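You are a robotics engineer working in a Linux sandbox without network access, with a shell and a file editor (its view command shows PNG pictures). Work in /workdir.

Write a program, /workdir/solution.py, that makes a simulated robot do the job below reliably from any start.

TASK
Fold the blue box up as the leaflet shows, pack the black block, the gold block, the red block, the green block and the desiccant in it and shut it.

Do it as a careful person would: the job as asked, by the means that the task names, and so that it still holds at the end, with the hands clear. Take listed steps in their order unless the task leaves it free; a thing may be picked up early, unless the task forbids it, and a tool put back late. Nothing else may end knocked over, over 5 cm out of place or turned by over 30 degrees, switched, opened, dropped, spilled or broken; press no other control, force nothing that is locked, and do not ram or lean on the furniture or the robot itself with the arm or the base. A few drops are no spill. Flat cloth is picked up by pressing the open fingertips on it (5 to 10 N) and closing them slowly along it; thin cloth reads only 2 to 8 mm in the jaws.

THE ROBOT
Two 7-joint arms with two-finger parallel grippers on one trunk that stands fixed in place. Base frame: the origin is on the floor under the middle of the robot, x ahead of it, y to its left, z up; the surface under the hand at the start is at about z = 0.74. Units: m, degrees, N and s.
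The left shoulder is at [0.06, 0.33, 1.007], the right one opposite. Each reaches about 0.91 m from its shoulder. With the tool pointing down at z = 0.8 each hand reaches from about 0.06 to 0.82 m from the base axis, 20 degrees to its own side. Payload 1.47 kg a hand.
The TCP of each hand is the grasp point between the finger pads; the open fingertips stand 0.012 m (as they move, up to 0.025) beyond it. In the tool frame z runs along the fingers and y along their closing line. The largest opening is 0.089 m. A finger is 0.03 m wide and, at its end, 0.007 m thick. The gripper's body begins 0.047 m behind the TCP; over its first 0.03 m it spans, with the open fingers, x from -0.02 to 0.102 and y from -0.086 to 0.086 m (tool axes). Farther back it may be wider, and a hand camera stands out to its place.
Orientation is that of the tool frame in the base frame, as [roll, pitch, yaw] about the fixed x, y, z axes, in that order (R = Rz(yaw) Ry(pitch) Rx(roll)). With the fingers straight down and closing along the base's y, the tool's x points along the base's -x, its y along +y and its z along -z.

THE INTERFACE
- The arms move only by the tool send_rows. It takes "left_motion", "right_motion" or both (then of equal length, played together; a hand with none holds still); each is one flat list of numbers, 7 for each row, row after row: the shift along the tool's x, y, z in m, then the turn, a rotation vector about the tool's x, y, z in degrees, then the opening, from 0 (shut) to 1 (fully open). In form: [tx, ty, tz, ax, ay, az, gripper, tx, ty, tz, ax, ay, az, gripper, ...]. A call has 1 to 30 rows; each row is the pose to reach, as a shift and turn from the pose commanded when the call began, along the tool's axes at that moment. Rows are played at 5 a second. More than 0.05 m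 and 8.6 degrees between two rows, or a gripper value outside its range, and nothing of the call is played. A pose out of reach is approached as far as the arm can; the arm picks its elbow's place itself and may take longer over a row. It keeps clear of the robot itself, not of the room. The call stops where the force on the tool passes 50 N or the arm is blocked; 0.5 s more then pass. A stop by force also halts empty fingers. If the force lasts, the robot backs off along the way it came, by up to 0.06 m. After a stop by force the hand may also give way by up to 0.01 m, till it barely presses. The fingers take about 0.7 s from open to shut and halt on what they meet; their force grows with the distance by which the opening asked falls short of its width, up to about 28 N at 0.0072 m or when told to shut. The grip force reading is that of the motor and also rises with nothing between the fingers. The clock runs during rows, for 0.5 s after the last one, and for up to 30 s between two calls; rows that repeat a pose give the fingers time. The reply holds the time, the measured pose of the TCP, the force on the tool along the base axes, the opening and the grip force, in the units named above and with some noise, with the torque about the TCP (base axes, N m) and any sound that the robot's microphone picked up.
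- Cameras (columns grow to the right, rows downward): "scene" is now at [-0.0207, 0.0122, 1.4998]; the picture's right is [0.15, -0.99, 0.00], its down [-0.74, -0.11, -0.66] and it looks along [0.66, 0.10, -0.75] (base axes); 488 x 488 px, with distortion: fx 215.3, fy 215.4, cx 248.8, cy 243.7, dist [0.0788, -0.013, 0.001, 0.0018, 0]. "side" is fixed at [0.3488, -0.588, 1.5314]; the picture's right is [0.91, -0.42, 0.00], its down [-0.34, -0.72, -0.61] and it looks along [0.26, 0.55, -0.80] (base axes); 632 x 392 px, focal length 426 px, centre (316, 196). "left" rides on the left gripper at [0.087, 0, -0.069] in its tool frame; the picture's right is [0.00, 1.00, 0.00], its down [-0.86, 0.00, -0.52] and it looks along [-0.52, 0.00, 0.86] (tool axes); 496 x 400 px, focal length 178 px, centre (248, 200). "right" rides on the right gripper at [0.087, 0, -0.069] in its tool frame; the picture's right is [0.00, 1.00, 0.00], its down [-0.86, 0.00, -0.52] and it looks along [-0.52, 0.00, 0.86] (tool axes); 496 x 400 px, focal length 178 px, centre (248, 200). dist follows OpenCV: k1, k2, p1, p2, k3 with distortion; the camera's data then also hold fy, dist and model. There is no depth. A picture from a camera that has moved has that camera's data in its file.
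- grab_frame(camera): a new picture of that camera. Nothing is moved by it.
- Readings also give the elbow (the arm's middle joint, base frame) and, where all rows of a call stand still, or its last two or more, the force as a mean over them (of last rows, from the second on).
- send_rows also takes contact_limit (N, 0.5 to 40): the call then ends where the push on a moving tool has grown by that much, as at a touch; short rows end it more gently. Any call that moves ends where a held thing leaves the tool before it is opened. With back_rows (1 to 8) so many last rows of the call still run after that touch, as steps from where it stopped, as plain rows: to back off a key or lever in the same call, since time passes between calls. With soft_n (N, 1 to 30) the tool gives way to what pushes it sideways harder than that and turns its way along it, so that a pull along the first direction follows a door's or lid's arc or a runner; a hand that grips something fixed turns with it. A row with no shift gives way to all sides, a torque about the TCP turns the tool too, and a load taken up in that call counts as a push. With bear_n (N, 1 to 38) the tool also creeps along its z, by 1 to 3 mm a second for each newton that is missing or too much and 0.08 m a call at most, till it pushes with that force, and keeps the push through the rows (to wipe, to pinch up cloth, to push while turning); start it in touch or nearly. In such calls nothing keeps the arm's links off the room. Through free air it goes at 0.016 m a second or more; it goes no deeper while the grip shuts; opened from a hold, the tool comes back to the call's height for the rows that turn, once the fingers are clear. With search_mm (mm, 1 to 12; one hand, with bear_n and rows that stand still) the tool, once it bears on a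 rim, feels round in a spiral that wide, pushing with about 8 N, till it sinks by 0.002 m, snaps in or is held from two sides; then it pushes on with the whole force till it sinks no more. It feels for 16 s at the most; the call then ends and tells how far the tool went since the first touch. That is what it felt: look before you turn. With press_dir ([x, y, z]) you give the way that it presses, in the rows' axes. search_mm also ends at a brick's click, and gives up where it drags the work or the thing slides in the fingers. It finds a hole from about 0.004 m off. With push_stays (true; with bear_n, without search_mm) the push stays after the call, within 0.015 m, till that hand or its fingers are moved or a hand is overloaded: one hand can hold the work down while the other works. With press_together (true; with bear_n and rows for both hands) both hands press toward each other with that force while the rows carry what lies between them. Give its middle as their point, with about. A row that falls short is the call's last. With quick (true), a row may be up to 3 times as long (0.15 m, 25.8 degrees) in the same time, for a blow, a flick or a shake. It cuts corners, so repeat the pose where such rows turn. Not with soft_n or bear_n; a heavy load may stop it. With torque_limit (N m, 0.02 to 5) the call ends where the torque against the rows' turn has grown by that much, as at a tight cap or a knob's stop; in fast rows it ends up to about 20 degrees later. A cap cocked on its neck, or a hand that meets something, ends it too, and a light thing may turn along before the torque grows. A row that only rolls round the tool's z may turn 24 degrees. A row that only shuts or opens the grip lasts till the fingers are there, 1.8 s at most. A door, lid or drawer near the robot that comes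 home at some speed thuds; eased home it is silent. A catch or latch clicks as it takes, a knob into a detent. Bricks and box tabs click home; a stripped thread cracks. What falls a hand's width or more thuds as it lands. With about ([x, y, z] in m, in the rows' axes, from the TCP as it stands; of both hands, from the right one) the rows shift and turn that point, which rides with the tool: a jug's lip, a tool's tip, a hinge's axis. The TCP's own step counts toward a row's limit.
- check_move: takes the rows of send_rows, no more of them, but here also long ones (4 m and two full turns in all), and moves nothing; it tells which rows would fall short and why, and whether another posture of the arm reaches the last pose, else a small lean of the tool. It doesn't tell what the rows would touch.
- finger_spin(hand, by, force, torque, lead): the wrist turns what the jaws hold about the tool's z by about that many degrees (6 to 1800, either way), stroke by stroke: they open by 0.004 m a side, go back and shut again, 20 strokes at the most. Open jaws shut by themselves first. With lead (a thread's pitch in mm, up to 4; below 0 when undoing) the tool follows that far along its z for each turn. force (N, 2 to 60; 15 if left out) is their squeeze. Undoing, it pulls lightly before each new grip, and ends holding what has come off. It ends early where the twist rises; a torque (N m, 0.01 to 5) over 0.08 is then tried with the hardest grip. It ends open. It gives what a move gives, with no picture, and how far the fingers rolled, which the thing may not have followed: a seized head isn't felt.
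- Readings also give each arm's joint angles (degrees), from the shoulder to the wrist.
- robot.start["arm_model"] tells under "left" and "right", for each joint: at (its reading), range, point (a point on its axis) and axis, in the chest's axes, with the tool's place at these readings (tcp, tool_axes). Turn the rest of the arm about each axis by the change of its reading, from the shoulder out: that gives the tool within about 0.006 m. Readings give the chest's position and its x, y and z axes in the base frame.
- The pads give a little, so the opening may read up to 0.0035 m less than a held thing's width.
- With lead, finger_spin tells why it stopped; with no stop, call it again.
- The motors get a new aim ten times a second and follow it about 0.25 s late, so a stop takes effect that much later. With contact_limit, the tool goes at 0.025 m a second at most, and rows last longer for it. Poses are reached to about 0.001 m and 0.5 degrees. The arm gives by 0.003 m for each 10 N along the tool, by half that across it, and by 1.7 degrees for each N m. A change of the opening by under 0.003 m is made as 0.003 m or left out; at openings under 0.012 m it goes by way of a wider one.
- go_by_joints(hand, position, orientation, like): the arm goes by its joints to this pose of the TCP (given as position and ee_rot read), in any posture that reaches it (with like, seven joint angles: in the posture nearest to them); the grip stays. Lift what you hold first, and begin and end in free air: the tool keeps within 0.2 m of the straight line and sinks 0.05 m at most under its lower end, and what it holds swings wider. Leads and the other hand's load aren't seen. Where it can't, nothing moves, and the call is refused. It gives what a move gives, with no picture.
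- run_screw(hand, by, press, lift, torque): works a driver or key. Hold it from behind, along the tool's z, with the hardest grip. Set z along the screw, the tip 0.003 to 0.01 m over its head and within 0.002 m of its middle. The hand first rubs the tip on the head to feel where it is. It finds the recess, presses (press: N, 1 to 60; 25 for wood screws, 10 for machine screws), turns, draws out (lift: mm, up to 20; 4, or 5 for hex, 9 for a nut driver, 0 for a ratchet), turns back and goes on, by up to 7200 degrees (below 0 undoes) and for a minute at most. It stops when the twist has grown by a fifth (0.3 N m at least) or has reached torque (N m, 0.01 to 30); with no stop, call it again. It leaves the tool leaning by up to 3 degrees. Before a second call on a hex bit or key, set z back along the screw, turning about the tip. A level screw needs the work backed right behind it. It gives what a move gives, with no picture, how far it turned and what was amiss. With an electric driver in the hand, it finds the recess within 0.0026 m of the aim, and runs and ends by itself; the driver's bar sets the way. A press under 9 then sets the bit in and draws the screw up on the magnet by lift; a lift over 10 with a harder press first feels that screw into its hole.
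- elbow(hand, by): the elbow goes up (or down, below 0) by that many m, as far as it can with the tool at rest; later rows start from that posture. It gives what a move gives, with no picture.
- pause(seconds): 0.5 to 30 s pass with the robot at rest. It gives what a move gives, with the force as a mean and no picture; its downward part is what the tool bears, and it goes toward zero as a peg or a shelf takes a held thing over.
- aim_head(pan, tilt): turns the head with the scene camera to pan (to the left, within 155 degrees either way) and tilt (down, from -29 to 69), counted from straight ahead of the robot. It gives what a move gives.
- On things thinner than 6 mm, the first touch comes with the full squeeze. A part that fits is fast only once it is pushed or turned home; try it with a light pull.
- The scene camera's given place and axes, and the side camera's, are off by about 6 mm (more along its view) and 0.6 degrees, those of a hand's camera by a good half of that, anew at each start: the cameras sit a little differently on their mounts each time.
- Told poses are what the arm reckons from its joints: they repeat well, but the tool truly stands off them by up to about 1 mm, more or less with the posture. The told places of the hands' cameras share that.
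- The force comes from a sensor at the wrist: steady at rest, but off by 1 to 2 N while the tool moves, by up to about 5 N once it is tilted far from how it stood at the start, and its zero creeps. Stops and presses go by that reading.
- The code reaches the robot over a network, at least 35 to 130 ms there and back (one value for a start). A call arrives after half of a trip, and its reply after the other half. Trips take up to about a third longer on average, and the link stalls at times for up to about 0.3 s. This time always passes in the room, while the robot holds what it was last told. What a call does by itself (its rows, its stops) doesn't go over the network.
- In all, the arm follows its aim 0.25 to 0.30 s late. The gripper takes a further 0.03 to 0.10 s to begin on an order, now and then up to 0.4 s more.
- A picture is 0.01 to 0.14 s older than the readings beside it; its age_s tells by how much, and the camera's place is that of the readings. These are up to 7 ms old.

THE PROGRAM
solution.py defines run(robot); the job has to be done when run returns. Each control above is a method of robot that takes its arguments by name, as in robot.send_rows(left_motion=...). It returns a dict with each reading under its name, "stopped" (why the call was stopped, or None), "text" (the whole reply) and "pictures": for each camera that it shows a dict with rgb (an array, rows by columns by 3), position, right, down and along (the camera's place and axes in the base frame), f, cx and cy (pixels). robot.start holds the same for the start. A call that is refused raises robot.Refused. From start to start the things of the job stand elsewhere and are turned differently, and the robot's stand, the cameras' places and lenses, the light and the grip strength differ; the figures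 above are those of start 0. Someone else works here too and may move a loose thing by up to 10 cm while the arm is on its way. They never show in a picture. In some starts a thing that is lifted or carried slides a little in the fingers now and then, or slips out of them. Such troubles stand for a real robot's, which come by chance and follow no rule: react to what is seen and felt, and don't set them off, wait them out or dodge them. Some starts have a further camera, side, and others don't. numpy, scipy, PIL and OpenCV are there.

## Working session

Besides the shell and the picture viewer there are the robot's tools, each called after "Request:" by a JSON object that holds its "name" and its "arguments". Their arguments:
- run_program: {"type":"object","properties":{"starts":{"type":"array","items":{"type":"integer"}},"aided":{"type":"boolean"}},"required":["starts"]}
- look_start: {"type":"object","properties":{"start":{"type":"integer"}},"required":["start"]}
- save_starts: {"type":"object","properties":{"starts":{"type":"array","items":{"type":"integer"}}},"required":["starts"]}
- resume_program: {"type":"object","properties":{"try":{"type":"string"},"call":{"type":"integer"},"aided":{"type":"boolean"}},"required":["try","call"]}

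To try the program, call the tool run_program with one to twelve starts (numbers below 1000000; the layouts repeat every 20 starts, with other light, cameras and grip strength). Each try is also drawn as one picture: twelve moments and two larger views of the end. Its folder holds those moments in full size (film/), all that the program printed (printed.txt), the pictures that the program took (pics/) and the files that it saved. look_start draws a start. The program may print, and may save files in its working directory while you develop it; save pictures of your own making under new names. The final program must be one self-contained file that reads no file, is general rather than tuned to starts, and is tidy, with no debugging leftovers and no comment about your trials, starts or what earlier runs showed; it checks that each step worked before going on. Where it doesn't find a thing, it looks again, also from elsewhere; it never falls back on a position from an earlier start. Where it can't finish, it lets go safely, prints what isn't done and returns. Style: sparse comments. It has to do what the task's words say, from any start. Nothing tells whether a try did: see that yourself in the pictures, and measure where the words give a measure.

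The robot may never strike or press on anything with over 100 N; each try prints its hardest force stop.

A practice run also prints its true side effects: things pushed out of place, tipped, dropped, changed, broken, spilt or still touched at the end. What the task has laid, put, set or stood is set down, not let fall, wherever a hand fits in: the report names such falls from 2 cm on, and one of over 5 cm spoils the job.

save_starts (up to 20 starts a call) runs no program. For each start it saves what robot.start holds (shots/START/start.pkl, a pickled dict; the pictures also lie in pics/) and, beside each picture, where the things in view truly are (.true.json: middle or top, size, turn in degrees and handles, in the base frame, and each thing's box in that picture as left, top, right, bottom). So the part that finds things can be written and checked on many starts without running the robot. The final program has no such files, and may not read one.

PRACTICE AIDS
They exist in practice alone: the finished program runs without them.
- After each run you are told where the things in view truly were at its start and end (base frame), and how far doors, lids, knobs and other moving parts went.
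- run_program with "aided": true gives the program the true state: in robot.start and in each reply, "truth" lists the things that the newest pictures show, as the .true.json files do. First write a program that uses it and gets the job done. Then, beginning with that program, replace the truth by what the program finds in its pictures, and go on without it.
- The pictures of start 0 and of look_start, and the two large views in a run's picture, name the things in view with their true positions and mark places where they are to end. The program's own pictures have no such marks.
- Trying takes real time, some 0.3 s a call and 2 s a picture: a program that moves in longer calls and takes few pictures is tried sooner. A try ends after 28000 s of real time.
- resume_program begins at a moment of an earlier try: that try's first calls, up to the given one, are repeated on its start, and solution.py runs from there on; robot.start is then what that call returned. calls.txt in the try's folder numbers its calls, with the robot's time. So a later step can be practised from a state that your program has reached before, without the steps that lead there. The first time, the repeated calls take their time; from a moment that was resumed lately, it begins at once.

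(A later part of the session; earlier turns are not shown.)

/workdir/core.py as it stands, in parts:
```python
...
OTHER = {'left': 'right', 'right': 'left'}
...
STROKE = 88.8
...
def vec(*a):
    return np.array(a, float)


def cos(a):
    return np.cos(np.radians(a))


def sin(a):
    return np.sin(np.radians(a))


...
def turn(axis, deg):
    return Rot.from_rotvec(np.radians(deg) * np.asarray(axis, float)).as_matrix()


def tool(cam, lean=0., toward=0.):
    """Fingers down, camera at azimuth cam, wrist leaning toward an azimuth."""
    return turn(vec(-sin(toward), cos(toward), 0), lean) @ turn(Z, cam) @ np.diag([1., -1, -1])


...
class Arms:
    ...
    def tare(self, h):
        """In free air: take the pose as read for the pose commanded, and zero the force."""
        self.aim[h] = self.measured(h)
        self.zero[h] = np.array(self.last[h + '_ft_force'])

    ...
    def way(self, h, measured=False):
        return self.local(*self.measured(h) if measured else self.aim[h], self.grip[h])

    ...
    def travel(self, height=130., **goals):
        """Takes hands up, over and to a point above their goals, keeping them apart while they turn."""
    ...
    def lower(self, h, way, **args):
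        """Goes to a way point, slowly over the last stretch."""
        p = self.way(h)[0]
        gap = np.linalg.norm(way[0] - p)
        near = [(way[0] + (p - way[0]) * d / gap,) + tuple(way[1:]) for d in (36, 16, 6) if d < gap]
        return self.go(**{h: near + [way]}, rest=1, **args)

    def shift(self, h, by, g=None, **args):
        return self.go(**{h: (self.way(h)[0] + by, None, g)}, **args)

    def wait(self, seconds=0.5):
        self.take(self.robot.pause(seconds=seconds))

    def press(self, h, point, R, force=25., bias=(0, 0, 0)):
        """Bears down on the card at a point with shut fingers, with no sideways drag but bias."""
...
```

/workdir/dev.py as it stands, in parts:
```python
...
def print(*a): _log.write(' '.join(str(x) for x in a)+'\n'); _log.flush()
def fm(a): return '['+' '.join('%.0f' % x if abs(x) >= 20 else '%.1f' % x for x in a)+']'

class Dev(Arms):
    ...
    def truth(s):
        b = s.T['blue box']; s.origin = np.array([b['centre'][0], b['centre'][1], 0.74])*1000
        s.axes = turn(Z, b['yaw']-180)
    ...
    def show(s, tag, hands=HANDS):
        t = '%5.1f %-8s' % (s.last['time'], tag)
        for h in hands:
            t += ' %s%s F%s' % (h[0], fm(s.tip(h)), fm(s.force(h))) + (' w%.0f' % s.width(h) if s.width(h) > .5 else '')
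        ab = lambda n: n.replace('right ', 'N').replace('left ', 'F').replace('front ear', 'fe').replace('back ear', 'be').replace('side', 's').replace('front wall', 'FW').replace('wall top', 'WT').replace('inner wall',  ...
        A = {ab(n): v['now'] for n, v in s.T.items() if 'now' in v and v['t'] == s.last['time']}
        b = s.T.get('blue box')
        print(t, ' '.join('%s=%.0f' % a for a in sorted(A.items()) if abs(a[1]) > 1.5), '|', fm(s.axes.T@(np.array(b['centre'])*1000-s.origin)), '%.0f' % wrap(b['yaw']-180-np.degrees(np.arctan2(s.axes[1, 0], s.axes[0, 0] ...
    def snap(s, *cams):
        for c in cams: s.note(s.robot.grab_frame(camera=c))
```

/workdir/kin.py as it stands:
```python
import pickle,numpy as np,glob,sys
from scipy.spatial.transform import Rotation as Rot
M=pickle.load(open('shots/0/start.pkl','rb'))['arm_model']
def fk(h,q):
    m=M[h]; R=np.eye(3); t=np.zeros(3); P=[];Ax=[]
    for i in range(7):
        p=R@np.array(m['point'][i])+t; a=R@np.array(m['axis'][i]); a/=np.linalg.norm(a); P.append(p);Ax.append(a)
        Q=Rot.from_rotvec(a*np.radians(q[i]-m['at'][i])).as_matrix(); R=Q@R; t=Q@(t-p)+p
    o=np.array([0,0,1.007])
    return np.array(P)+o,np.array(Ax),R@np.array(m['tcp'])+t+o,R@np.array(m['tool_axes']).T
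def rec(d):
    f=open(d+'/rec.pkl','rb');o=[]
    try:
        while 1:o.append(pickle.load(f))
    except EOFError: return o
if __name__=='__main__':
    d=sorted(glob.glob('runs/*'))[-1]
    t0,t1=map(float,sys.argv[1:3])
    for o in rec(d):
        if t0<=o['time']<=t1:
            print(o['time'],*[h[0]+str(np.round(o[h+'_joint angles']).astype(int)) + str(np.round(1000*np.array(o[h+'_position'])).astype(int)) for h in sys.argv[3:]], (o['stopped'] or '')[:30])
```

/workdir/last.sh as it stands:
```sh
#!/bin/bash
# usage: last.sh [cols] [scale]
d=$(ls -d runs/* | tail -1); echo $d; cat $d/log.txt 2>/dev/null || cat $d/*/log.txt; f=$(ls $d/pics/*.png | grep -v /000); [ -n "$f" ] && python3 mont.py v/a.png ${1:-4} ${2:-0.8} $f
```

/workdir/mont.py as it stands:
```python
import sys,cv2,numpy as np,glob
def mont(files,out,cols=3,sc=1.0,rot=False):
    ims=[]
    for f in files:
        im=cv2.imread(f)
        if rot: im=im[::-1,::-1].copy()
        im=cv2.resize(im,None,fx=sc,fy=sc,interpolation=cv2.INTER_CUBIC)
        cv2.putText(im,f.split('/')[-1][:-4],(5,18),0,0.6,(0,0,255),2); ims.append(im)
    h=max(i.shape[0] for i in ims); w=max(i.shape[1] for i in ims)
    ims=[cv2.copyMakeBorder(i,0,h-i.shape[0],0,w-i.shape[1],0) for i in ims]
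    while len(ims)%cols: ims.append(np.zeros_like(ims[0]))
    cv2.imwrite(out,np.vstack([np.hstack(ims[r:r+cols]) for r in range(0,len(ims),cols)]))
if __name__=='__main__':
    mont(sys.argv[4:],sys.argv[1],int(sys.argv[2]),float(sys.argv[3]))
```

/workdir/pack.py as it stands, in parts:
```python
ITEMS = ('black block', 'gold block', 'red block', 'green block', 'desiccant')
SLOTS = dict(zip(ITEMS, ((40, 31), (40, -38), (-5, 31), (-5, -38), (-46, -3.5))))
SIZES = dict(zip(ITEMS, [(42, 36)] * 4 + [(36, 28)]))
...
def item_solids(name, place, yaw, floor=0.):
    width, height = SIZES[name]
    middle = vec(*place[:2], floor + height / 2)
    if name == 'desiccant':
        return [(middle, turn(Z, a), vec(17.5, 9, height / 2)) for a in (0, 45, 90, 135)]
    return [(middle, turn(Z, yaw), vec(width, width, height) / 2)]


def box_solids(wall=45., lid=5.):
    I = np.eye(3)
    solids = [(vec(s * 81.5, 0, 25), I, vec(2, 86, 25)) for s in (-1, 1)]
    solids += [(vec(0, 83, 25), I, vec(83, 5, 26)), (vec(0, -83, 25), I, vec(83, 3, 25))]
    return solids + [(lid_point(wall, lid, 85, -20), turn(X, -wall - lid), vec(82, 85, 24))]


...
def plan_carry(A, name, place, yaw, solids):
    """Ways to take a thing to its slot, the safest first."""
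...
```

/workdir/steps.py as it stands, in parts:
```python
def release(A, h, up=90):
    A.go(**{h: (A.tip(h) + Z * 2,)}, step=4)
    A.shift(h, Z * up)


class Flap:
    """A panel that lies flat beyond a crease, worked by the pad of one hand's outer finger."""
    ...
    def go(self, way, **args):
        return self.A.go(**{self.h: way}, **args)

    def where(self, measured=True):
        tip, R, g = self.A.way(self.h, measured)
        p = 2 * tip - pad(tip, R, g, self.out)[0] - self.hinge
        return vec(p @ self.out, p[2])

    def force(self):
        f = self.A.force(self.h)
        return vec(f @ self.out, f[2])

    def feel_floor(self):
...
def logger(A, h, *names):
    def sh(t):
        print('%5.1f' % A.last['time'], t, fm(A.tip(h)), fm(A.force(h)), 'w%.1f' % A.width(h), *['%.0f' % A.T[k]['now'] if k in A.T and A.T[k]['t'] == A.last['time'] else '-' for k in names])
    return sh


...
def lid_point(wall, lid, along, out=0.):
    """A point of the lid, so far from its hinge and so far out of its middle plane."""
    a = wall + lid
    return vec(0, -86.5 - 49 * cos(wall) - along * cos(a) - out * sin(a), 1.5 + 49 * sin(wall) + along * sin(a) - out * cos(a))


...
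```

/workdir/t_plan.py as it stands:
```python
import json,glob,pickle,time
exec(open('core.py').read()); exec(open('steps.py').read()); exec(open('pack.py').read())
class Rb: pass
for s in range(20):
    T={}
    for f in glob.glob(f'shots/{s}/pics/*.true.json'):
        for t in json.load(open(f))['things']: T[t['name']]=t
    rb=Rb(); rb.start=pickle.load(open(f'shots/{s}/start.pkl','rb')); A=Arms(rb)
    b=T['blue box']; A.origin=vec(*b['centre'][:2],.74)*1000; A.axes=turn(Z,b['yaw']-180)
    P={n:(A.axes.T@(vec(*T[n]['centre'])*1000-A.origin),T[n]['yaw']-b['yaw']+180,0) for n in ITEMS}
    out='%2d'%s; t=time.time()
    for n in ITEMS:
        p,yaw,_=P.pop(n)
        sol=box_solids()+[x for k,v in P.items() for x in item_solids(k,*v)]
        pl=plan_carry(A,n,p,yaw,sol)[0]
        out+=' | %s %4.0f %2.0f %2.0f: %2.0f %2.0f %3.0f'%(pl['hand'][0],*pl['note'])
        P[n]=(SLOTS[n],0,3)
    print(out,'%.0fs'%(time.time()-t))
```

```bash
cd /workdir; python3 - <<'E'
s=open('pack.py').read()
s=s.replace("""    return solids + [(lid_point(wall, lid, 85, -20), turn(X, -wall - lid), vec(82, 85, 24))]
""","""    R = turn(X, -wall - lid)
    solids += [(lid_point(wall, lid, 95, -20) + X * s * 74, R, vec(6, 65, 21)) for s in (-1, 1)]
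    return solids + [(lid_point(wall, lid, 82), R, vec(78, 82, 3)), (lid_point(wall, lid, 160, -20), R, vec(74, 5, 22))]
""")
open('pack.py','w').write(s)
E
python3 t_plan.py | cut -c1-200
cat > mk.sh <<'E'
#!/bin/bash
cd /workdir; cat core.py dev.py steps.py pack.py st.py > solution.py; python3 -m py_compile solution.py && echo built
E
cat > st.py <<'E'
def park(h):
    return (vec(-40, 260 if h == 'left' else -300, 260), tool(0), 1)

def run(robot):
    A = Dev(robot); A.grip['left'] = A.grip['right'] = 0; A.snap('side', 'scene'); A.truth(); A.show('start')
    A.shift('right', vec(0, -40, 0)); A.go(right=(vec(0, -330, 260),), left=(vec(0, 30, 260),))
    A.travel(260, left=park('left'), right=park('right')); A.snap('side', 'left', 'right')
    P = {n: (A.axes.T @ (vec(*A.T[n]['centre']) * 1000 - A.origin), A.T[n]['yaw'] - A.T['blue box']['yaw'] + 180, 0) for n in ITEMS}
    for n in ITEMS:
        p, yaw, _ = P.pop(n)
        plan = plan_carry(A, n, p, yaw, box_solids() + [x for k, v in P.items() for x in item_solids(k, *v)])[0]
        h, (p, R), path, g = plan['hand'], plan['grasp'], plan['path'], plan['opening']
        print(n, h, fm(plan['note']))
        if A.way(OTHER[h])[0][2] < 250 or abs(A.way(OTHER[h])[0][1]) < 250: A.go(**{OTHER[h]: park(OTHER[h])})
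        A.go(**{h: [(vec(*A.way(h)[0][:2], 240),), (vec(*p[:2], 240) - X * 40, R, g), (p + Z * 75,)]}, rest=1); A.tare(h)
        A.lower(h, (p, R, g)); A.go(**{h: (None, None, 0)}, rest=2); A.show('grip', [h])
        A.go(**{h: path[:5]}, carrying=True, rest=2); A.show('over', [h])
        A.lower(h, (path[5][0] + Z * 2, path[5][1])); A.go(**{h: (path[6][0] + Z * 2,)}, step=5); A.go(**{h: (path[6][0] - Z * 0.5,)}, rest=1); A.show('down', [h])
        A.go(**{h: (None, None, (SIZES[n][0] + 9) / STROKE)}, rest=1); A.shift(h, Z * 70); A.snap(h)
        print('   at', fm(A.axes.T @ (vec(*A.T[n]['centre']) * 1000 - A.origin)), A.T[n]['yaw'] - A.T['blue box']['yaw'] + 180)
        P[n] = (SLOTS[n], 0, 3)
    A.go(**{h: [(vec(*A.way(h)[0][:2], 260),), park(h)]}); A.snap('side'); A.show('end')
E
./mk.sh
```

```text
 0 | l   27 20 26:  6  5  78 | l    2 20 26:  4  8  75 | l   44 25 26:  6  8  51 | r    1 25 26:  4  8  54 | r    0  0 26:  5  8  60 3s
 1 | l   13 20 26:  6  8 226 | l   13 15 26:  4  7 167 | l  -36 20 26:  6  8 295 | l    5 15 26:  4  8 132 | l    0  0 26:  5  8  38 3s
 2 | l   17 20 26:  6  8 140 | l   17 15 26:  4  8  73 | r    5 20 26:  6  8 110 | r  -24 15 26:  4  8 150 | r    0  5 26:  4  8  27 3s
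 3 | l  -31 20 26:  6  8 220 | l  -18 15 26:  4  8 229 | r  -18 25 26:  6  8  59 | l  -66 15 26:  4  8  88 | l    0  0 26:  5  8  92 3s
 4 | l  -18 20 26:  6  8  63 | l   -5 25 26:  4  8  57 | r   28 30 26:  4  8  15 | r    3 25 26:  4  8  28 | r   40 25 26:  2  8  15 3s
 5 | l  -98 20 26:  6  8  66 | l    9 15 26:  4  8 173 | l   -9 20 26:  6  8 191 | l   14 15 26:  4  8  88 | l    0  5 26:  4  8  19 3s
 6 | l   30 20 26:  6  8 138 | l    9 15 26:  4  8 100 | r    8 20 26:  6  8 103 | r  -21 15 26:  4  8 113 | r    0  0 26:  5  8  53 3s
 7 | l   37 20 26:  6  8 255 | l   25 15 26:  4  8 128 | l  -19 20 26:  6  8 188 | l   -8 15 26:  4  8  66 | r    0  0 26:  5  8  67 3s
 8 | l   30 20 26:  6  8 127 | l   -3 15 26:  4  8 192 | l   17 20 26:  6  8  70 | l   14 15 26:  4  8 141 | r    0  0 26:  5  8  47 3s
 9 | l   31 25 26:  6  8  65 | l   36 20 26:  4  8  65 | r   93 40 26:  0  8 -35 | l    1 20 26:  4  8  62 | l  -40 30 26:  0  6   9 3s
10 | l   17 20 26:  6  8 153 | l  -25 15 26:  4  8 198 | r   57 20 26:  6  8  80 | r   37 15 26:  4  8 125 | l    0  0 26:  5  8  88 3s
11 | l   38 20 26:  6  8 182 | l   38 15 26:  4  8  98 | r   14 20 26:  6  8 124 | r  -45 15 26:  4  8  90 | r    0  0 26:  5  8 116 2s
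12 | l   -8 20 26:  6  8 123 | l   -6 15 26:  4  8 100 | l   -7 20 26:  6  8  62 | r   17 25 26:  4  8  49 | l  -20 20 26:  2  8   7 3s
13 | l  -15 20 26:  6  8 200 | l   -2 15 26:  4  8 144 | l    4 20 26:  6  8  88 | r  -35 15 26:  4  8 144 | r    0  0 26:  5  8  85 3s
14 | l   46 20 26:  6  8  70 | l   19 15 26:  4  8  94 | l   13 20 26:  6  8  72 | r    4 25 26:  4  8  52 | r    0  5 26:  4  8  14 3s
15 | l  -24 25 26:  6  8  58 | l    1 25 26:  4  8  49 | l    0 25 18:  6  7  32 | r  -15 25 26:  4  8  14 | r   80 20 26:  2  8  25 3s
16 | l  -26 20 26:  6  8  56 | l   -8 15 26:  4  8 209 | l   27 20 26:  6  8 178 | l   38 15 26:  4  8  71 | r    0  0 26:  5  8  48 2s
17 | l   35 25 26:  6  8  54 | l   -6 25 26:  4  8  52 | l   -2 25 12:  6  8  17 | r   33 30 26:  3  8  22 | r   80 40 26: -1  8  25 2s
18 | l    1 20 26:  6  8 139 | r   41 20 26:  4  8  63 | r    1 20 26:  6  8  64 | r   61 15 26:  4  8  84 | r    0  5 26:  4  8  26 2s
19 | l   44 20 26:  6  8  97 | r   13 25 26:  4  8  49 | l    1 20 26:  6  8  56 | r   -6 25 26:  4  8  40 | r    0 10 26:  3  8  12 2s
built
```

Request:
{"name": "resume_program", "arguments": {"try": "043_start12", "call": 342, "aided": true}}

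```text
start 12: the program ran to its end; ended at 674 s after 62 calls; force stops 0; side effects: none; picture: runs/044_start12/film.png
truly, at the start (base frame, m): blue box middle [0.525, 0.058, 0.741], turned 175.0 degrees; black block middle [0.732, 0.325, 0.758], turned 167.0 degrees; blue box inside top [0.525, 0.057, 0.743], turned 175.0 degrees; gold block middle [0.73, 0.235, 0.758], turned -101.0 degrees; red block middle [0.747, 0.068, 0.758], turned -102.0 degrees; green block middle [0.732, -0.123, 0.758], turned 12.0 degrees; desiccant middle [0.752, -0.053, 0.754], turned -65.0 degrees; blue box right lid wing middle [0.41, -0.153, 0.741], turned to 0.0 degrees (shut 90.0, open 0.0); blue box lid middle [0.506, -0.158, 0.741], turned to 0.0 degrees (shut 90.0, open 0.0); blue box right back ear middle [0.409, -0.043, 0.741], turned to 0.0 degrees (shut 90.0, open 0.0); blue box back wall middle [0.515, -0.053, 0.741], turned to -0.0 degrees (shut 90.0, open 0.0); blue box lid flap middle [0.497, -0.259, 0.741], turned to 0.0 degrees (shut 90.0, open 0.0); blue box left lid wing middle [0.601, -0.17, 0.741], turned to 0.0 degrees (shut 90.0, open 0.0); blue box right front ear middle [0.429, 0.18, 0.741], turned to -0.0 degrees (shut 90.0, open 0.0); blue box left back ear middle [0.621, -0.061, 0.741], turned to 0.0 degrees (shut 90.0, open 0.0); blue box right side middle [0.419, 0.068, 0.741], turned to 0.0 degrees (shut 90.0, open 0.0)
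truly, at the end (base frame, m): blue box middle [0.533, 0.056, 0.741], turned 173.0 degrees; black block middle [0.575, 0.082, 0.761], turned 173.0 degrees; blue box inside top [0.533, 0.054, 0.743], turned 173.0 degrees; gold block middle [0.568, 0.013, 0.761], turned -97.0 degrees; red block middle [0.53, 0.086, 0.761], turned -96.0 degrees; green block middle [0.523, 0.02, 0.761], turned -7.0 degrees; desiccant middle [0.752, -0.053, 0.754], turned -65.0 degrees; blue box lid flap middle [0.506, -0.174, 0.895], turned to 95.2 degrees (shut 90.0, open 0.0); blue box left lid wing middle [0.585, -0.127, 0.842], turned to 102.0 degrees (shut 90.0, open 0.0); blue box left side middle [0.614, 0.046, 0.766], turned to 89.6 degrees (shut 90.0, open 0.0); blue box left back ear middle [0.577, -0.032, 0.766], turned to 92.4 degrees (shut 90.0, open 0.0); blue box right lid wing middle [0.44, -0.11, 0.842], turned to 102.0 degrees (shut 90.0, open 0.0); blue box lid middle [0.511, -0.129, 0.826], turned to 4.5 degrees (shut 90.0, open 0.0); box leaflet middle [0.891, 0.096, 0.873], turned -90.0 degrees; blue box back wall middle [0.521, -0.05, 0.757], turned to 37.8 degrees (shut 90.0, open 0.0); blue box wall top middle [0.543, 0.139, 0.79], turned to 93.7 degrees (shut 90.0, open 0.0)
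truly, parts that move: blue box right lid wing turns from 90 (shut) to 0 (open) degrees: 0 at the start, 0 to 172 on the way, 102 at the end; blue box lid turns from 90 (shut) to 0 (open) degrees: 0 at the start, -1.5 to 18.1 on the way, 4.5 at the end; blue box right back ear turns from 90 (shut) to 0 (open) degrees: 0 at the start, 0 to 91.7 on the way, 91.7 at the end; blue box back wall turns from 90 (shut) to 0 (open) degrees: -0 at the start, -0.2 to 90.6 on the way, 37.8 at the end; blue box lid flap turns from 90 (shut) to 0 (open) degrees: 0 at the start, 0 to 100.4 on the way, 95.2 at the end; blue box left lid wing turns from 90 (shut) to 0 (open) degrees: 0 at the start, 0 to 172 on the way, 102 at the end; blue box right front ear turns from 90 (shut) to 0 (open) degrees: -0 at the start, -0 to -0 on the way, -0 at the end; blue box left back ear turns from 90 (shut) to 0 (open) degrees: 0 at the start, 0 to 92.5 on the way, 92.4 at the end
```

```bash
cd /workdir; ./last.sh 4 0.7 | sed 's/ [A-Za-z]*=[0-9]*//g'; d=$(ls -d runs/* | tail -1); tail -2 $d/calls.txt
```

```text
runs/044_start12
571.8 start    l[-11.2 -0.3 86] F[-0.5 0.2 -0.4] r[-0.4 -277 157] F[-0.1 -0.4 -0.1] | [0.0 0.0 1.0] 0  
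black block left [-6.0 20 26 6.0 8.0 123]
587.8 grip     l[168 291 16.4] F[-0.7 -0.2 0.1] w42 | [0.0 0.0 1.0] 0  
592.8 over     l[35 32 50] F[-0.3 -0.0 -5.0] w42 | [0.0 0.0 1.0] 0  
596.2 down     l[43 32 19.4] F[-0.3 -0.3 -5.0] w42 | [0.0 0.0 1.0] 0  
   at [39 31 21] 180.0
gold block left [-4.0 15.0 26 4.2 8.0 100]
607.4 grip     l[176 201 17.3] F[-0.1 -0.0 -4.4] w42 | [0.0 0.0 1.0] 0  
611.0 over     l[36 -38 52] F[-0.4 0.1 -4.4] w42 | [0.0 0.0 1.0] 0  
614.5 down     l[43 -38 22] F[-0.2 0.2 -3.7] w42 | [0.0 0.0 1.0] 0  
   at [40 -38 21] -90.0
red block left [-5.0 20 26 6.0 8.0 62]
625.2 grip     l[214 38 17.3] F[-0.2 -0.0 -4.5] w42 | [0.0 0.0 1.0] 0  
628.8 over     l[-9.5 31 52] F[-0.3 -0.2 -4.6] w42 | [0.0 0.0 1.0] 0  
632.5 down     l[-1.7 30 21] F[-0.5 -0.3 -4.4] w42 | [0.0 0.0 1.0] 0  
   at [-6.6 29 21] -89.0
green block right [19.0 25 26 4.1 8.0 50]
645.4 grip     r[224 -152 17.8] F[0.4 -0.1 -4.7] w42 | [0.0 0.0 1.0] 0  
649.6 over     r[-7.6 -37 52] F[0.1 0.1 -4.6] w42 | [0.0 0.0 1.0] 0  
653.0 down     r[-0.1 -37 22] F[0.2 -0.4 -4.7] w42 | [0.0 0.0 1.0] 0  
   at [-5.5 -37 21] 0.0
desiccant left [-20 20 26 2.5 8.0 7.6]
   !! 662.7 ['left hand out of reach, approached as far as the arm can: row 13 (row 13: joint 1 at its end (1 is at the shoulder); short by 0.027 m and 2.0 degrees)']
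   !! 664.0 ['left hand out of reach, approached as far as the arm can: row 3 (row 3: joint 1 at its end (1 is at the shoulder); short by 0.011 m and 0.0 degrees)']
666.1 grip     l[200 -66 155] F[-0.2 -0.2 -0.6] | [0.0 0.0 1.0] 0  
   !! 666.9 ['left hand out of reach, approached as far as the arm can: row 1 (row 1: joint 1 at its end (1 is at the shoulder); short by 0.015 m and 0.0 degrees)']
666.9 over     l[200 -65 165] F[-0.4 0.3 -0.6] | [0.0 0.0 1.0] 0  
670.3 down     l[202 -66 135] F[-0.5 0.1 -0.5] | [0.0 0.0 1.0] 0  
   !! 673.0 ['left hand out of reach, approached as far as the arm can: row 1 (row 1: joint 1 at its end (1 is at the shoulder); short by 0.016 m and 0.0 degrees)']
   at [231 -81 14.0] -58.0
   !! 673.9 ['left hand out of reach, approached as far as the arm can: row 1 (row 1: joint 1 at its end (1 is at the shoulder); short by 0.029 m and 0.0 degrees)']
673.9 end      l[199 -64 171] F[-0.4 0.1 -0.7] w45 r[-40 -300 260] F[0.4 -0.1 -0.3] w89 | [0.0 0.0 1.0] 0  
403 673.9 s send_rows
404 674.0 s grab_frame
```

```bash
cd /workdir; python3 kin.py 570 680 left | awk 'NR%3==0' | head -24; python3 - <<'E'
from kin import *
for o in rec('runs/038_start12')[::20]:
    print(o['time'],*[h[0]+str(np.round(o[h+'_joint angles']).astype(int))+str(np.round(1000*np.array(o[h+'_elbow'])).astype(int)) for h in ('left','right')])
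E
```

```text
578.7 l[ 36  -3 -34 112  -2  70  -4][ 526  319 1012] 
587.8 l[ 20  44 -24  96  42  28 -42][727 326 779] 
595.2 l[ 62  31 -33 122  28  14   2][571  82 785] 
598.8 l[ 70  23 -43 122  19  23   8][571  83 850] 
607.4 l[ 35  50 -34  89  42  38 -28][726 235 781] 
613.5 l[ 73  40 -41 110  35  30   5][564  13 788] 
616.9 l[ 78  34 -49 109  30  37   8][565  14 853] 
625.2 l[ 47  60 -37  76  43  38 -12][742  69 780] 
631.4 l[ 77  29 -44 130  40  14  -5][527  87 787] 
634.9 l[ 92  23 -62 130  29  22   3][527  87 852] 
643.2 l[ 110    7 -111  112    7   71  -11][ 524  318 1013] 
651.0 l[ 109    7 -111  112    7   71  -11][ 524  318 1013] 
654.4 l[ 109    7 -111  112    7   71  -11][ 524  318 1013] 
662.7 l[175 -66 -94  57 -76  83  28][ 697  -22 1000] 
666.9 l[175 -74 -92  59 -85  79  29][717 -29 927] 
670.3 l[175 -77 -94  60 -86  76  30][719 -30 898] 
673.9 l[176 -76 -91  58 -87  80  29][719 -30 922] 
3.2 l[  19   31   -8   86    5   63 -175][ 246  274 1232] r[  30   -4    5  130    0   54 -140][  87 -309 1303]
34.0 l[ 39  48 -18  79  18  58 -78][ 267  185 1165] r[ 37  30   8 117 -60  22  12][ 210 -209 1234]
68.5 l[ 36  35 -22 109  59  52 -31][ 240  225 1219] r[ 31  13  21 116 -15  48 -25][ 148 -255 1282]
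95.8 l[ 35  35 -22 110  60  51 -32][ 240  226 1220] r[ 25  31  23 107 -13  47 -32][ 226 -232 1234]
130.8 l[ 48  -3 -25 144  -3  39  21][  97  323 1302] r[ 17  32  19 118  33  19   6][ 243 -257 1230]
168.8 l[ 34  26 -14 121  55  39 -30][ 213  244 1247] r[ 16   8  25 131  -5  42  49][ 140 -285 1290]
206.6 l[ 36  10 -29 119  16  53  -8][ 152  295 1288] r[  7  34  29 119  20  15  15][ 259 -281 1223]
234.8 l[ 43  22 -28 122  16  39  -1][ 191  243 1260] r[  7  34  29 119  20  15  16][ 258 -281 1223]
270.4 l[ 54  24 -34 118  19  44   4][ 175  220 1258] r[  7  34  29 119  20  15  16][ 258 -281 1224]
298.8 l[ 49  48 -16  88  60  46  -9][ 234  149 1167] r[-14   8  38 151 -29  18 -34][ 147 -318 1292]
332.6 l[ 49  49 -17  85  57  50  -5][ 237  148 1162] r[-24  -6  48 141   5  40 -64][  77 -295 1302]
362.7 l[ 51  33   1 121  29  -5 -73][ 187  171 1224] r[ -9  36  28 103 -20  49 124][ 272 -338 1216]
401.0 l[ 52  41 -16 100  63  40 -16][ 212  157 1195] r[-28  -2  34 132  12  48   4][ 102 -320 1301]
427.0 l[ 52  41 -16 100  64  40 -17][ 214  157 1194] r[-17  16  28 132 -15  35  29][ 186 -343 1276]
462.0 l[ 43  31 -22 116  58  42 -29][ 213  214 1235] r[ -7  18  31 119 -33  61  51][ 196 -319 1271]
498.9 l[ 45  31 -24 116  59  43 -30][ 211  210 1233] r[ -15    4   17  133   54   50 -119][ 134 -334 1295]
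```

```bash
cd /workdir; grep " 65[4-9]\." runs/044*/calls.txt; cat > st.py <<'E'
def run(robot):
    A = Dev(robot); A.snap('side', 'scene'); A.truth(); A.show('start')
    A.go(right=[(vec(0, -38, 240), None, 0), (vec(0, -290, 240), tool(90, 20, -90), 0)], left=((0, 200, 150), tool(90, 30, 90), 0))
    sh = logger(A, 'right', 'back wall', 'lid', 'lid flap', 'right lid wing', 'left lid wing', 'right back ear', 'left back ear', 'right side', 'left side')
    def push(a, out=0):
        wall = min(a, 91)
        R = tool(90, np.interp(a, (100, 160), (40, 0)), -90)
        return lid_point(wall, a - wall, 135, 1.5 + out) - R[:, 0] * 15, R, 0.
    A.go(right=[(push(38, 10)[0] - Y * 40,) + push(38)[1:], push(38, 10)], rest=1); A.tare('right'); sh('start')
    for a in list(range(60, 151, 15)) + list(range(155, 186, 5)):
        A.go(right=[push(a - 7.5), push(a)] if a < 151 else push(a), step=15); sh('a%d' % a)
        if a in (150, 165): A.snap('left', 'side'); A.show('snap')
        if np.linalg.norm(A.force('right')) > 15: break
    A.wait(4); sh('held'); A.snap('left', 'side'); A.show('snap')
    for i in range(5): A.shift('right', Z * 15); sh('free')
    A.wait(3); sh('later')
    A.snap('right', 'left', 'side'); A.show('end')
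E
./mk.sh
```

```text
389 654.4 s send_rows
390 655.5 s send_rows
391 655.5 s grab_frame
392 659.3 s send_rows
built
```

Request:
{"name": "resume_program", "arguments": {"try": "044_start12", "call": 391, "aided": true}}

```text
start 12: the program ran to its end; ended at 698 s after 34 calls; force stops 0; side effects: sb box lid is still touched; picture: runs/045_start12/film.png
truly, at the start (base frame, m): blue box middle [0.525, 0.058, 0.741], turned 175.0 degrees; black block middle [0.732, 0.325, 0.758], turned 167.0 degrees; blue box inside top [0.525, 0.057, 0.743], turned 175.0 degrees; gold block middle [0.73, 0.235, 0.758], turned -101.0 degrees; red block middle [0.747, 0.068, 0.758], turned -102.0 degrees; green block middle [0.732, -0.123, 0.758], turned 12.0 degrees; desiccant middle [0.752, -0.053, 0.754], turned -65.0 degrees; blue box right lid wing middle [0.41, -0.153, 0.741], turned to 0.0 degrees (shut 90.0, open 0.0); blue box lid middle [0.506, -0.158, 0.741], turned to 0.0 degrees (shut 90.0, open 0.0); blue box right back ear middle [0.409, -0.043, 0.741], turned to 0.0 degrees (shut 90.0, open 0.0); blue box back wall middle [0.515, -0.053, 0.741], turned to -0.0 degrees (shut 90.0, open 0.0); blue box lid flap middle [0.497, -0.259, 0.741], turned to 0.0 degrees (shut 90.0, open 0.0); blue box left lid wing middle [0.601, -0.17, 0.741], turned to 0.0 degrees (shut 90.0, open 0.0); blue box right front ear middle [0.429, 0.18, 0.741], turned to -0.0 degrees (shut 90.0, open 0.0); blue box left back ear middle [0.621, -0.061, 0.741], turned to 0.0 degrees (shut 90.0, open 0.0); blue box right side middle [0.419, 0.068, 0.741], turned to 0.0 degrees (shut 90.0, open 0.0)
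truly, at the end (base frame, m): blue box middle [0.533, 0.056, 0.741], turned 173.0 degrees; black block middle [0.575, 0.082, 0.761], turned 173.0 degrees; gold block middle [0.568, 0.013, 0.761], turned -97.0 degrees; red block middle [0.531, 0.087, 0.761], turned -97.0 degrees; green block middle [0.523, 0.02, 0.761], turned -7.0 degrees; desiccant middle [0.752, -0.053, 0.754], turned -65.0 degrees; blue box lid flap middle [0.541, 0.118, 0.838], turned to 100.2 degrees (shut 90.0, open 0.0); blue box lid middle [0.531, 0.039, 0.824], turned to 70.9 degrees (shut 90.0, open 0.0); blue box wall top middle [0.543, 0.139, 0.79], turned to 93.7 degrees (shut 90.0, open 0.0); blue box right lid wing middle [0.46, 0.058, 0.808], turned to 101.9 degrees (shut 90.0, open 0.0); blue box left lid wing middle [0.605, 0.041, 0.808], turned to 101.9 degrees (shut 90.0, open 0.0); blue box inner wall middle [0.543, 0.135, 0.766], turned to 85.5 degrees (shut 90.0, open 0.0); blue box front wall middle [0.544, 0.142, 0.766], turned to 89.4 degrees (shut 90.0, open 0.0); blue box right side middle [0.452, 0.066, 0.766], turned to 89.6 degrees (shut 90.0, open 0.0); blue box left side middle [0.615, 0.046, 0.766], turned to 89.6 degrees (shut 90.0, open 0.0); blue box back wall middle [0.523, -0.032, 0.766], turned to 84.7 degrees (shut 90.0, open 0.0)
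truly, parts that move: blue box right lid wing turns from 90 (shut) to 0 (open) degrees: 0 at the start, 0 to 102 on the way, 101.9 at the end; blue box lid turns from 90 (shut) to 0 (open) degrees: 0 at the start, 0 to 92.4 on the way, 70.9 at the end; blue box right back ear turns from 90 (shut) to 0 (open) degrees: 0 at the start, 0 to 91.7 on the way, 91.7 at the end; blue box back wall turns from 90 (shut) to 0 (open) degrees: -0 at the start, -0 to 90.6 on the way, 84.7 at the end; blue box lid flap turns from 90 (shut) to 0 (open) degrees: 0 at the start, 0 to 106.3 on the way, 100.2 at the end; blue box left lid wing turns from 90 (shut) to 0 (open) degrees: 0 at the start, 0 to 102 on the way, 101.9 at the end; blue box right front ear turns from 90 (shut) to 0 (open) degrees: -0 at the start, -0 to 89.6 on the way, 89.6 at the end; blue box left back ear turns from 90 (shut) to 0 (open) degrees: 0 at the start, 0 to 92.4 on the way, 92.4 at the end
```

```bash
cd /workdir; ./last.sh 4 0.7
```

```text
runs/045_start12
658.8 start    l[-41 259 261] F[-0.6 0.1 -0.8] w89 r[-0.1 -37 92] F[0.2 0.1 0.0] w51 BW=40 Fbe=92 Fs=90 IW=85 Nbe=92 Ns=90 Nw=102 WT=94 lid=5 | [0.0 0.0 1.0] 0  
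666.6 start [-0.1 -250 95] [0.0 0.0 0.0] w0.0 40 5 96 102 102 - - - -
668.5 a60 [-0.4 -191 151] [0.0 -0.2 -0.4] w0.0 56 6 96 102 102 92 - - -
669.9 a75 [-0.6 -147 170] [0.1 -0.3 -0.5] w0.0 69 8 96 102 102 92 92 - -
671.3 a90 [-0.7 -100 177] [0.2 -0.4 -0.6] w0.0 82 10 96 102 102 92 92 - -
672.8 a105 [-0.2 -64 173] [-0.0 -0.8 0.1] w0.0 91 15 96 102 102 92 92 - -
675.0 a120 [-1.4 -34 161] [0.6 -0.7 0.2] w0.0 91 29 96 102 102 92 92 90 -
676.5 a135 [-0.5 -6.3 143] [0.0 -0.9 0.1] w0.0 91 44 96 102 102 92 - 90 90
677.9 a150 [-1.5 15.2 117] [-0.3 -0.4 0.1] w0.0 - 60 96 102 102 - - 90 90
677.9 snap     l[-0.6 201 150] F[-0.8 -0.2 -0.1] r[-1.5 15.2 117] F[-0.3 -0.4 0.1] FW=89 Fs=90 Fw=102 IW=85 Ns=90 Nw=102 WT=94 flap=96 lid=60 | [0.0 0.0 1.0] 0  
678.9 a155 [-0.8 21 108] [-0.2 -0.7 0.0] w0.0 - 64 96 102 102 - - 90 -
680.5 a160 [-0.7 25 99] [0.3 -0.4 0.0] w0.0 - 69 96 102 102 - - 90 -
681.4 a165 [-0.3 29 87] [0.1 -0.6 0.0] w0.0 - 74 96 102 102 - - 90 -
681.4 snap     l[-0.6 200 150] F[-0.9 -0.0 -0.8] r[-0.3 29 87] F[0.1 -0.6 0.0] FW=89 Ffe=90 Fw=102 IW=85 Ns=90 Nw=102 WT=94 flap=96 lid=74 | [0.0 0.0 1.0] 0  
682.4 a170 [-0.1 32 77] [-0.2 -0.3 0.4] w0.0 - 79 97 102 102 - - 90 -
683.2 a175 [-0.5 33 64] [0.2 0.3 0.0] w0.0 - 84 97 102 102 - - 90 -
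684.0 a180 [-0.6 34 52] [-0.2 -0.3 0.2] w0.0 - 89 97 102 102 - - 90 -
684.8 a185 [-0.3 35 46] [-2.9 -2.4 8.7] w0.0 - 92 106 102 102 - - 90 -
689.5 held [-0.2 35 46] [-2.7 -1.9 8.5] w0.0 - 92 106 102 102 - - 90 -
689.5 snap     l[-0.8 200 150] F[-0.6 0.1 -0.5] r[-0.2 35 46] F[-2.7 -1.9 8.5] FW=89 Ffe=90 Fw=102 IW=85 Ns=90 Nw=102 WT=94 flap=106 lid=92 | [0.0 0.0 1.0] 0  
690.5 free [-0.3 34 56] [0.2 0.0 -0.5] w0.0 - 90 100 102 102 - - 90 -
691.4 free [-0.9 34 70] [0.5 -0.1 0.2] w0.0 - 85 100 102 102 - - 90 -
692.2 free [-0.7 34 86] [0.2 0.3 -0.5] w0.0 - 80 100 102 102 - - 90 -
693.1 free [-0.7 34 100] [0.3 -0.3 -0.4] w0.0 - 76 100 102 102 - - 90 -
693.9 free [-0.6 34 116] [0.2 -0.2 -0.7] w0.0 - 71 100 102 102 - - 90 -
697.5 later [-0.7 34 116] [-0.2 -0.1 -0.4] w0.0 - 71 100 102 102 - - 90 -
697.5 end      l[-0.6 200 150] F[-0.5 0.1 -0.6] r[-0.7 34 116] F[-0.2 -0.1 -0.4] FW=89 Ffe=90 Fs=90 Fw=102 IW=86 Ns=90 Nw=102 WT=94 flap=100 lid=71 | [0.0 0.0 1.0] 0  
```

```bash
cd /workdir; grep -n " 2[89][0-9]\.\| 30[0-9]\." runs/038*/calls.txt | tr '\n' ';'; grep -v "lift\|edge\|floor" runs/038*/log.txt | sed -n '/^2[7-9]/p' | cut -c1-150 | tail -8
```

```text
168:168 283.2 s send_rows;169:169 284.4 s send_rows;170:170 286.4 s send_rows;171:171 287.8 s send_rows;172:172 288.9 s send_rows;173:173 289.9 s send_rows;174:174 290.9 s send_rows;175:175 291.9 s send_rows;176:176 292.9 s send_rows;177:177 293.9 s send_rows;178:178 294.9 s send_rows;179:179 296.6 s send_rows;180:180 297.8 s send_rows;181:181 298.8 s send_rows;182:182 300.0 s send_rows;183:183 302.1 s send_rows;184:184 303.4 s send_rows;185:185 304.6 s send_rows;186:186 305.8 s send_rows;187:187 307.0 s send_rows;188:188 308.6 s pause;270.4 z50 [0.6 80 53] [-2.7 0.6 7.2] w0.0 90 84 95 90 -
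271.4 z46 [0.5 79 53] [-5.2 0.8 12.8] w0.0 90 84 95 90 -
272.4 z42 [0.5 79 52] [-8.0 1.1 18.7] w0.0 90 93 86 90 -
273.4 z38 [0.9 79 51] [-11.5 2.3 26] w0.0 90 94 85 90 -
274.5 free [-0.2 79 78] [-0.1 -0.7 0.4] w0.0 89 94 85 90 -
293.9 press    l[31 -205 4.9] F[7.8 -3.4 25] r[-97 -230 142] F[-0.2 0.2 -0.5] w44 Fbe=93 Fs=90 Nbe=92 Ns=90 | [0.0 0.0 2.0] 0  
```

```bash
cd /workdir; sed -n '158,168p' runs/038*/calls.txt | tr '\n' ';'; cat > lid.py <<'E'

def lid_axes(a):
    """Along the lid from its hinge, and out of its inner face."""
    return vec(0, -cos(a), sin(a)), vec(0, sin(a), cos(a))


def raise_back(A):
    sh = logger(A, 'right', 'back wall', 'lid', 'lid flap', 'right lid wing', 'left lid wing')
    F = Flap(A, 'right', (0, -86.5, 0), -Y, 253.5, tool(0, 8, -90))
    A.travel(left=((-10, 0, 0), tool(0, 25, 90), 0), right=F.at(260, 0))
    A.press('left', (-10, 0, 3), tool(0, 25, 90), 25, bias=-Y * 2); A.truth()
    F.feel_floor()
    F.go(F.at(255, F.floor - 0.5), step=8); F.go(F.at(248.5, F.floor - 0.5), step=3); sh('edge')
    r = F.where(False)[0]
    for a, lean, inside in ((2, 3, 0), (5, 9, 0), (9, 17, 0.5), (14, 25, 1), (20, 32, 2), (28, 32, 6), (38, 32, 14), (50, 32, 22)):
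        F.go(F.at((r - inside) * cos(a), F.floor + (r - inside) * sin(a), 0.5, lean), step=8, twist=3); sh('a%d' % a)
    hold = lambda wall, g=0.: (lid_point(wall, 8, 180), tool(0, 82 - wall, -90), g)
    A.go(right=hold(43), rest=2, step=10); sh('grip')
    A.go(right=[hold(a) for a in range(50, 93, 6)], step=18); sh('up')
    A.wait(4)
    A.go(right=[hold(a) for a in range(86, 49, -6)], step=25); sh('down')


def bend_flap(A, wall=50, lid=6):
    sh = logger(A, 'right', 'back wall', 'lid', 'lid flap')
    a = wall + lid
    at = lambda f, r=17., g=0.: (lid_point(wall, lid, 163) + lid_axes(a + f)[0] * r, tool(0, 90 - a - f, -90), g)
    for f in (20, 40, 60):
        A.go(right=[at(f - 10), at(f)], twist=5); sh('f%d' % f)
    A.wait(3)
    A.go(right=[at(f) for f in (50, 40, 30)], twist=5); sh('back')
    A.go(right=at(30, 17, .6), rest=2); sh('open')
    A.go(right=at(30, 80, .6)); sh('free')


def bend_wing(A, s, wall=42, lid=6, most=80):
    sh = logger(A, 'right', 'back wall', 'lid', 'lid flap', 'right lid wing', 'left lid wing')
    a = wall + lid
    d, n = lid_axes(a)
    def at(t, along=118., g=0.):
        return lid_point(wall, lid, along) + X * s * 77.5 + 31 * (X * s * cos(t) + n * sin(t)), turn(d, s * t) @ tool(0, 90 - a, -90), g
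    A.go(right=[at(0, 260, .8), at(0, 170, .8)], rest=1); A.tare('right')
    A.lower('right', at(0, 118, .8)); A.go(right=at(0), rest=2); sh('grip')
    for t in (most / 2, most):
        A.go(right=[at(t - most * k / 8) for k in (3, 2, 1, 0)], twist=5); sh('t%d' % t)
    A.wait(3)
    A.go(right=[at(most * k / 8) for k in (7, 6, 5, 4)], twist=5); sh('back')
    A.go(right=at(most / 2, 118, .4), rest=2); sh('open')
    A.go(right=at(most / 2, 260, .4)); sh('free')
E
sed -i 's/steps.py pack.py/steps.py lid.py pack.py/' mk.sh
cat > st.py <<'E'
def run(robot):
    A = Dev(robot); A.grip['left'] = A.grip['right'] = 0; A.snap('side', 'scene'); A.truth(); A.show('start')
    raise_back(A); bend_flap(A); A.snap('side', 'left'); A.show('mid')
    bend_wing(A, 1); bend_wing(A, -1)
    release(A, 'left', 80); A.snap('side', 'left'); A.show('end')
E
./mk.sh
```

```text
158 266.1 s send_rows;159 267.8 s send_rows;160 269.4 s send_rows;161 270.4 s send_rows;162 271.4 s send_rows;163 272.4 s send_rows;164 273.4 s send_rows;165 274.5 s send_rows;166 276.3 s send_rows;167 277.6 s send_rows;168 283.2 s send_rows;built
```

Request:
{"name": "resume_program", "arguments": {"try": "038_start12", "call": 167, "aided": true}}

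```text
start 12: the program ran to its end; ended at 378 s after 57 calls; force stops 0; side effects: none; picture: runs/046_start12/film.png
truly, at the start (base frame, m): blue box middle [0.525, 0.058, 0.741], turned 175.0 degrees; black block middle [0.732, 0.325, 0.758], turned 167.0 degrees; blue box inside top [0.525, 0.057, 0.743], turned 175.0 degrees; gold block middle [0.73, 0.235, 0.758], turned -101.0 degrees; red block middle [0.747, 0.068, 0.758], turned -102.0 degrees; green block middle [0.732, -0.123, 0.758], turned 12.0 degrees; desiccant middle [0.752, -0.053, 0.754], turned -65.0 degrees; blue box right lid wing middle [0.41, -0.153, 0.741], turned to 0.0 degrees (shut 90.0, open 0.0); blue box lid middle [0.506, -0.158, 0.741], turned to 0.0 degrees (shut 90.0, open 0.0); blue box right back ear middle [0.409, -0.043, 0.741], turned to 0.0 degrees (shut 90.0, open 0.0); blue box back wall middle [0.515, -0.053, 0.741], turned to -0.0 degrees (shut 90.0, open 0.0); blue box lid flap middle [0.497, -0.259, 0.741], turned to 0.0 degrees (shut 90.0, open 0.0); blue box left lid wing middle [0.601, -0.17, 0.741], turned to 0.0 degrees (shut 90.0, open 0.0); blue box right front ear middle [0.429, 0.18, 0.741], turned to -0.0 degrees (shut 90.0, open 0.0); blue box left back ear middle [0.621, -0.061, 0.741], turned to 0.0 degrees (shut 90.0, open 0.0); blue box right side middle [0.419, 0.068, 0.741], turned to 0.0 degrees (shut 90.0, open 0.0)
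truly, at the end (base frame, m): blue box middle [0.528, 0.062, 0.742], turned 175.0 degrees; black block middle [0.732, 0.325, 0.758], turned 167.0 degrees; blue box inside top [0.528, 0.06, 0.743], turned 175.0 degrees; gold block middle [0.73, 0.235, 0.758], turned -101.0 degrees; red block middle [0.747, 0.068, 0.758], turned -102.0 degrees; green block middle [0.732, -0.123, 0.758], turned 12.0 degrees; desiccant middle [0.752, -0.053, 0.754], turned -65.0 degrees; blue box wall top middle [0.535, 0.145, 0.79], turned to 93.8 degrees (shut 90.0, open 0.0); blue box inner wall middle [0.535, 0.142, 0.766], turned to 85.3 degrees (shut 90.0, open 0.0); blue box right side middle [0.447, 0.069, 0.766], turned to 89.7 degrees (shut 90.0, open 0.0); blue box front wall middle [0.536, 0.149, 0.766], turned to 89.4 degrees (shut 90.0, open 0.0); blue box left side middle [0.61, 0.055, 0.766], turned to 89.8 degrees (shut 90.0, open 0.0); blue box left front ear middle [0.588, 0.141, 0.766], turned to 89.6 degrees (shut 90.0, open 0.0); blue box right back ear middle [0.468, -0.015, 0.766], turned to 91.8 degrees (shut 90.0, open 0.0); blue box left back ear middle [0.575, -0.024, 0.766], turned to 92.5 degrees (shut 90.0, open 0.0); blue box back wall middle [0.519, -0.049, 0.741], turned to -0.0 degrees (shut 90.0, open 0.0)
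truly, parts that move: blue box right lid wing turns from 90 (shut) to 0 (open) degrees: 0 at the start, 0 to 0 on the way, 0 at the end; blue box lid turns from 90 (shut) to 0 (open) degrees: 0 at the start, -0.1 to 0 on the way, -0.1 at the end; blue box right back ear turns from 90 (shut) to 0 (open) degrees: 0 at the start, -39 to 161.3 on the way, 91.8 at the end; blue box back wall turns from 90 (shut) to 0 (open) degrees: -0 at the start, -0 to 0.2 on the way, -0 at the end; blue box lid flap turns from 90 (shut) to 0 (open) degrees: 0 at the start, 0 to 3.7 on the way, 3.7 at the end; blue box left lid wing turns from 90 (shut) to 0 (open) degrees: 0 at the start, 0 to 0.1 on the way, 0 at the end; blue box right front ear turns from 90 (shut) to 0 (open) degrees: -0 at the start, -39.1 to 145 on the way, 89.6 at the end; blue box left back ear turns from 90 (shut) to 0 (open) degrees: 0 at the start, -41 to 162.3 on the way, 92.5 at the end
```

```bash
cd /workdir; ./last.sh 4 0.7
```

```text
runs/046_start12
277.6 start    l[-0.7 79 79] F[-0.2 0.1 0.2] r[-2.9 -29 114] F[-0.3 0.2 0.2] FW=89 Fbe=93 Ffe=90 Fs=90 IW=85 Nbe=92 Nfe=90 Ns=90 WT=94 | [0.0 0.0 1.0] 0  
  floor 0.3 [261 0.3] [-0.1 3.8]
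295.7 edge [0.5 -316 3.4] [-0.2 -4.5 2.1] w45.6 - - -0 - -
296.7 a2 [0.2 -316 11.8] [0.4 -4.6 -0.1] w45.6 - - -0 - -
297.8 a5 [0.4 -315 27] [0.8 -4.6 0.2] w45.6 - - 0 - -
299.0 a9 [0.3 -314 48] [0.1 -4.4 0.6] w45.6 - - 1 - -
300.5 a14 [0.4 -310 73] [-0.2 -5.4 1.1] w45.9 - - 2 - -
301.9 a20 [0.8 -304 99] [-1.0 -6.3 1.3] w45.9 - - 3 - -
303.5 a28 [1.3 -287 128] [-0.5 -6.3 2.7] w45.6 - - 4 - -
305.3 a38 [1.1 -258 161] [-1.6 -6.7 5.6] w45.9 - - 4 - -
307.4 a50 [0.7 -215 188] [0.1 -2.0 2.6] w45.9 - - 4 - -
309.0 grip [1.0 -238 177] [-2.7 -4.8 7.2] w0.0 - - 4 - -
312.8 up [2.4 -54 227] [0.7 -0.6 0.3] w0.0 - - - - -
319.5 down [1.0 -214 191] [0.5 0.1 0.4] w0.0 - - - - -
320.9 f20 [1.5 -214 190] [-0.1 -0.2 -0.3] w0.0 - - -
322.3 f40 [1.2 -208 191] [0.2 -0.1 -0.3] w0.0 - - -
323.8 f60 [1.8 -202 189] [0.5 -0.5 -0.1] w0.0 - - -
329.2 back [1.3 -210 191] [-0.0 0.2 0.0] w0.0 - - -
331.6 open [1.0 -210 191] [-0.2 -0.1 0.0] w52.8 - - -
333.4 free [1.5 -214 253] [-0.3 0.1 -0.2] w52.8 - - -
333.4 mid      l[-9.1 1.0 4.1] F[-1.4 1.9 23] r[1.5 -214 253] F[-0.3 0.1 -0.2] w53 FW=89 Fbe=92 Ffe=90 Fs=90 IW=85 Nbe=92 Nfe=90 Ns=90 WT=94 | [0.0 0.0 1.0] 0  
340.1 grip [108 -202 122] [0.0 -0.1 -0.1] w0.0 - - - - 0
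342.3 t40 [101 -187 135] [-0.1 -0.2 -0.4] w0.0 - - - - -
344.5 t80 [82 -179 142] [0.1 -0.1 -0.2] w0.0 - - - - -
350.5 back [101 -187 135] [0.1 0.3 0.0] w0.0 - - - - -
352.3 open [101 -187 135] [0.0 0.0 0.2] w35.1 - - - - -
353.9 free [100 -282 241] [0.0 -0.1 0.0] w35.1 - - - - -
360.8 grip [-107 -202 123] [-0.1 -0.1 0.1] w0.0 - - - 0 -
363.0 t40 [-100 -187 135] [-0.1 -0.1 -0.1] w0.0 - - - - -
365.2 t80 [-82 -180 143] [-0.2 0.2 -0.2] w0.0 - - - - -
371.1 back [-100 -187 135] [0.1 -0.5 0.0] w0.0 - - - - -
372.9 open [-100 -187 136] [-0.1 0.1 0.1] w36.0 - - - - -
374.5 free [-101 -282 241] [0.2 0.2 0.1] w36.0 - - - - -
377.6 end      l[-9.3 1.2 87] F[-0.3 -0.2 -0.8] r[-100 -283 241] F[-0.1 0.1 0.1] w36 FW=89 Fbe=92 Ffe=90 Fs=90 IW=85 Nbe=92 Nfe=90 Ns=90 WT=94 | [0.0 0.0 2.0] 0  
```

```bash
cd /workdir; d=runs/046_start12; ls $d/film; python3 mont.py v/a.png 4 0.9 $(ls $d/film/*.png | sed -n 2,5p) $(ls $d/pics/*side.png | tail -2)
```

```text
00_0s.png
01_25s.png
02_42s.png
03_67s.png
04_89s.png
05_114s.png
06_138s.png
07_176s.png
08_222s.png
09_276s.png
10_309s.png
11_378s.png
```

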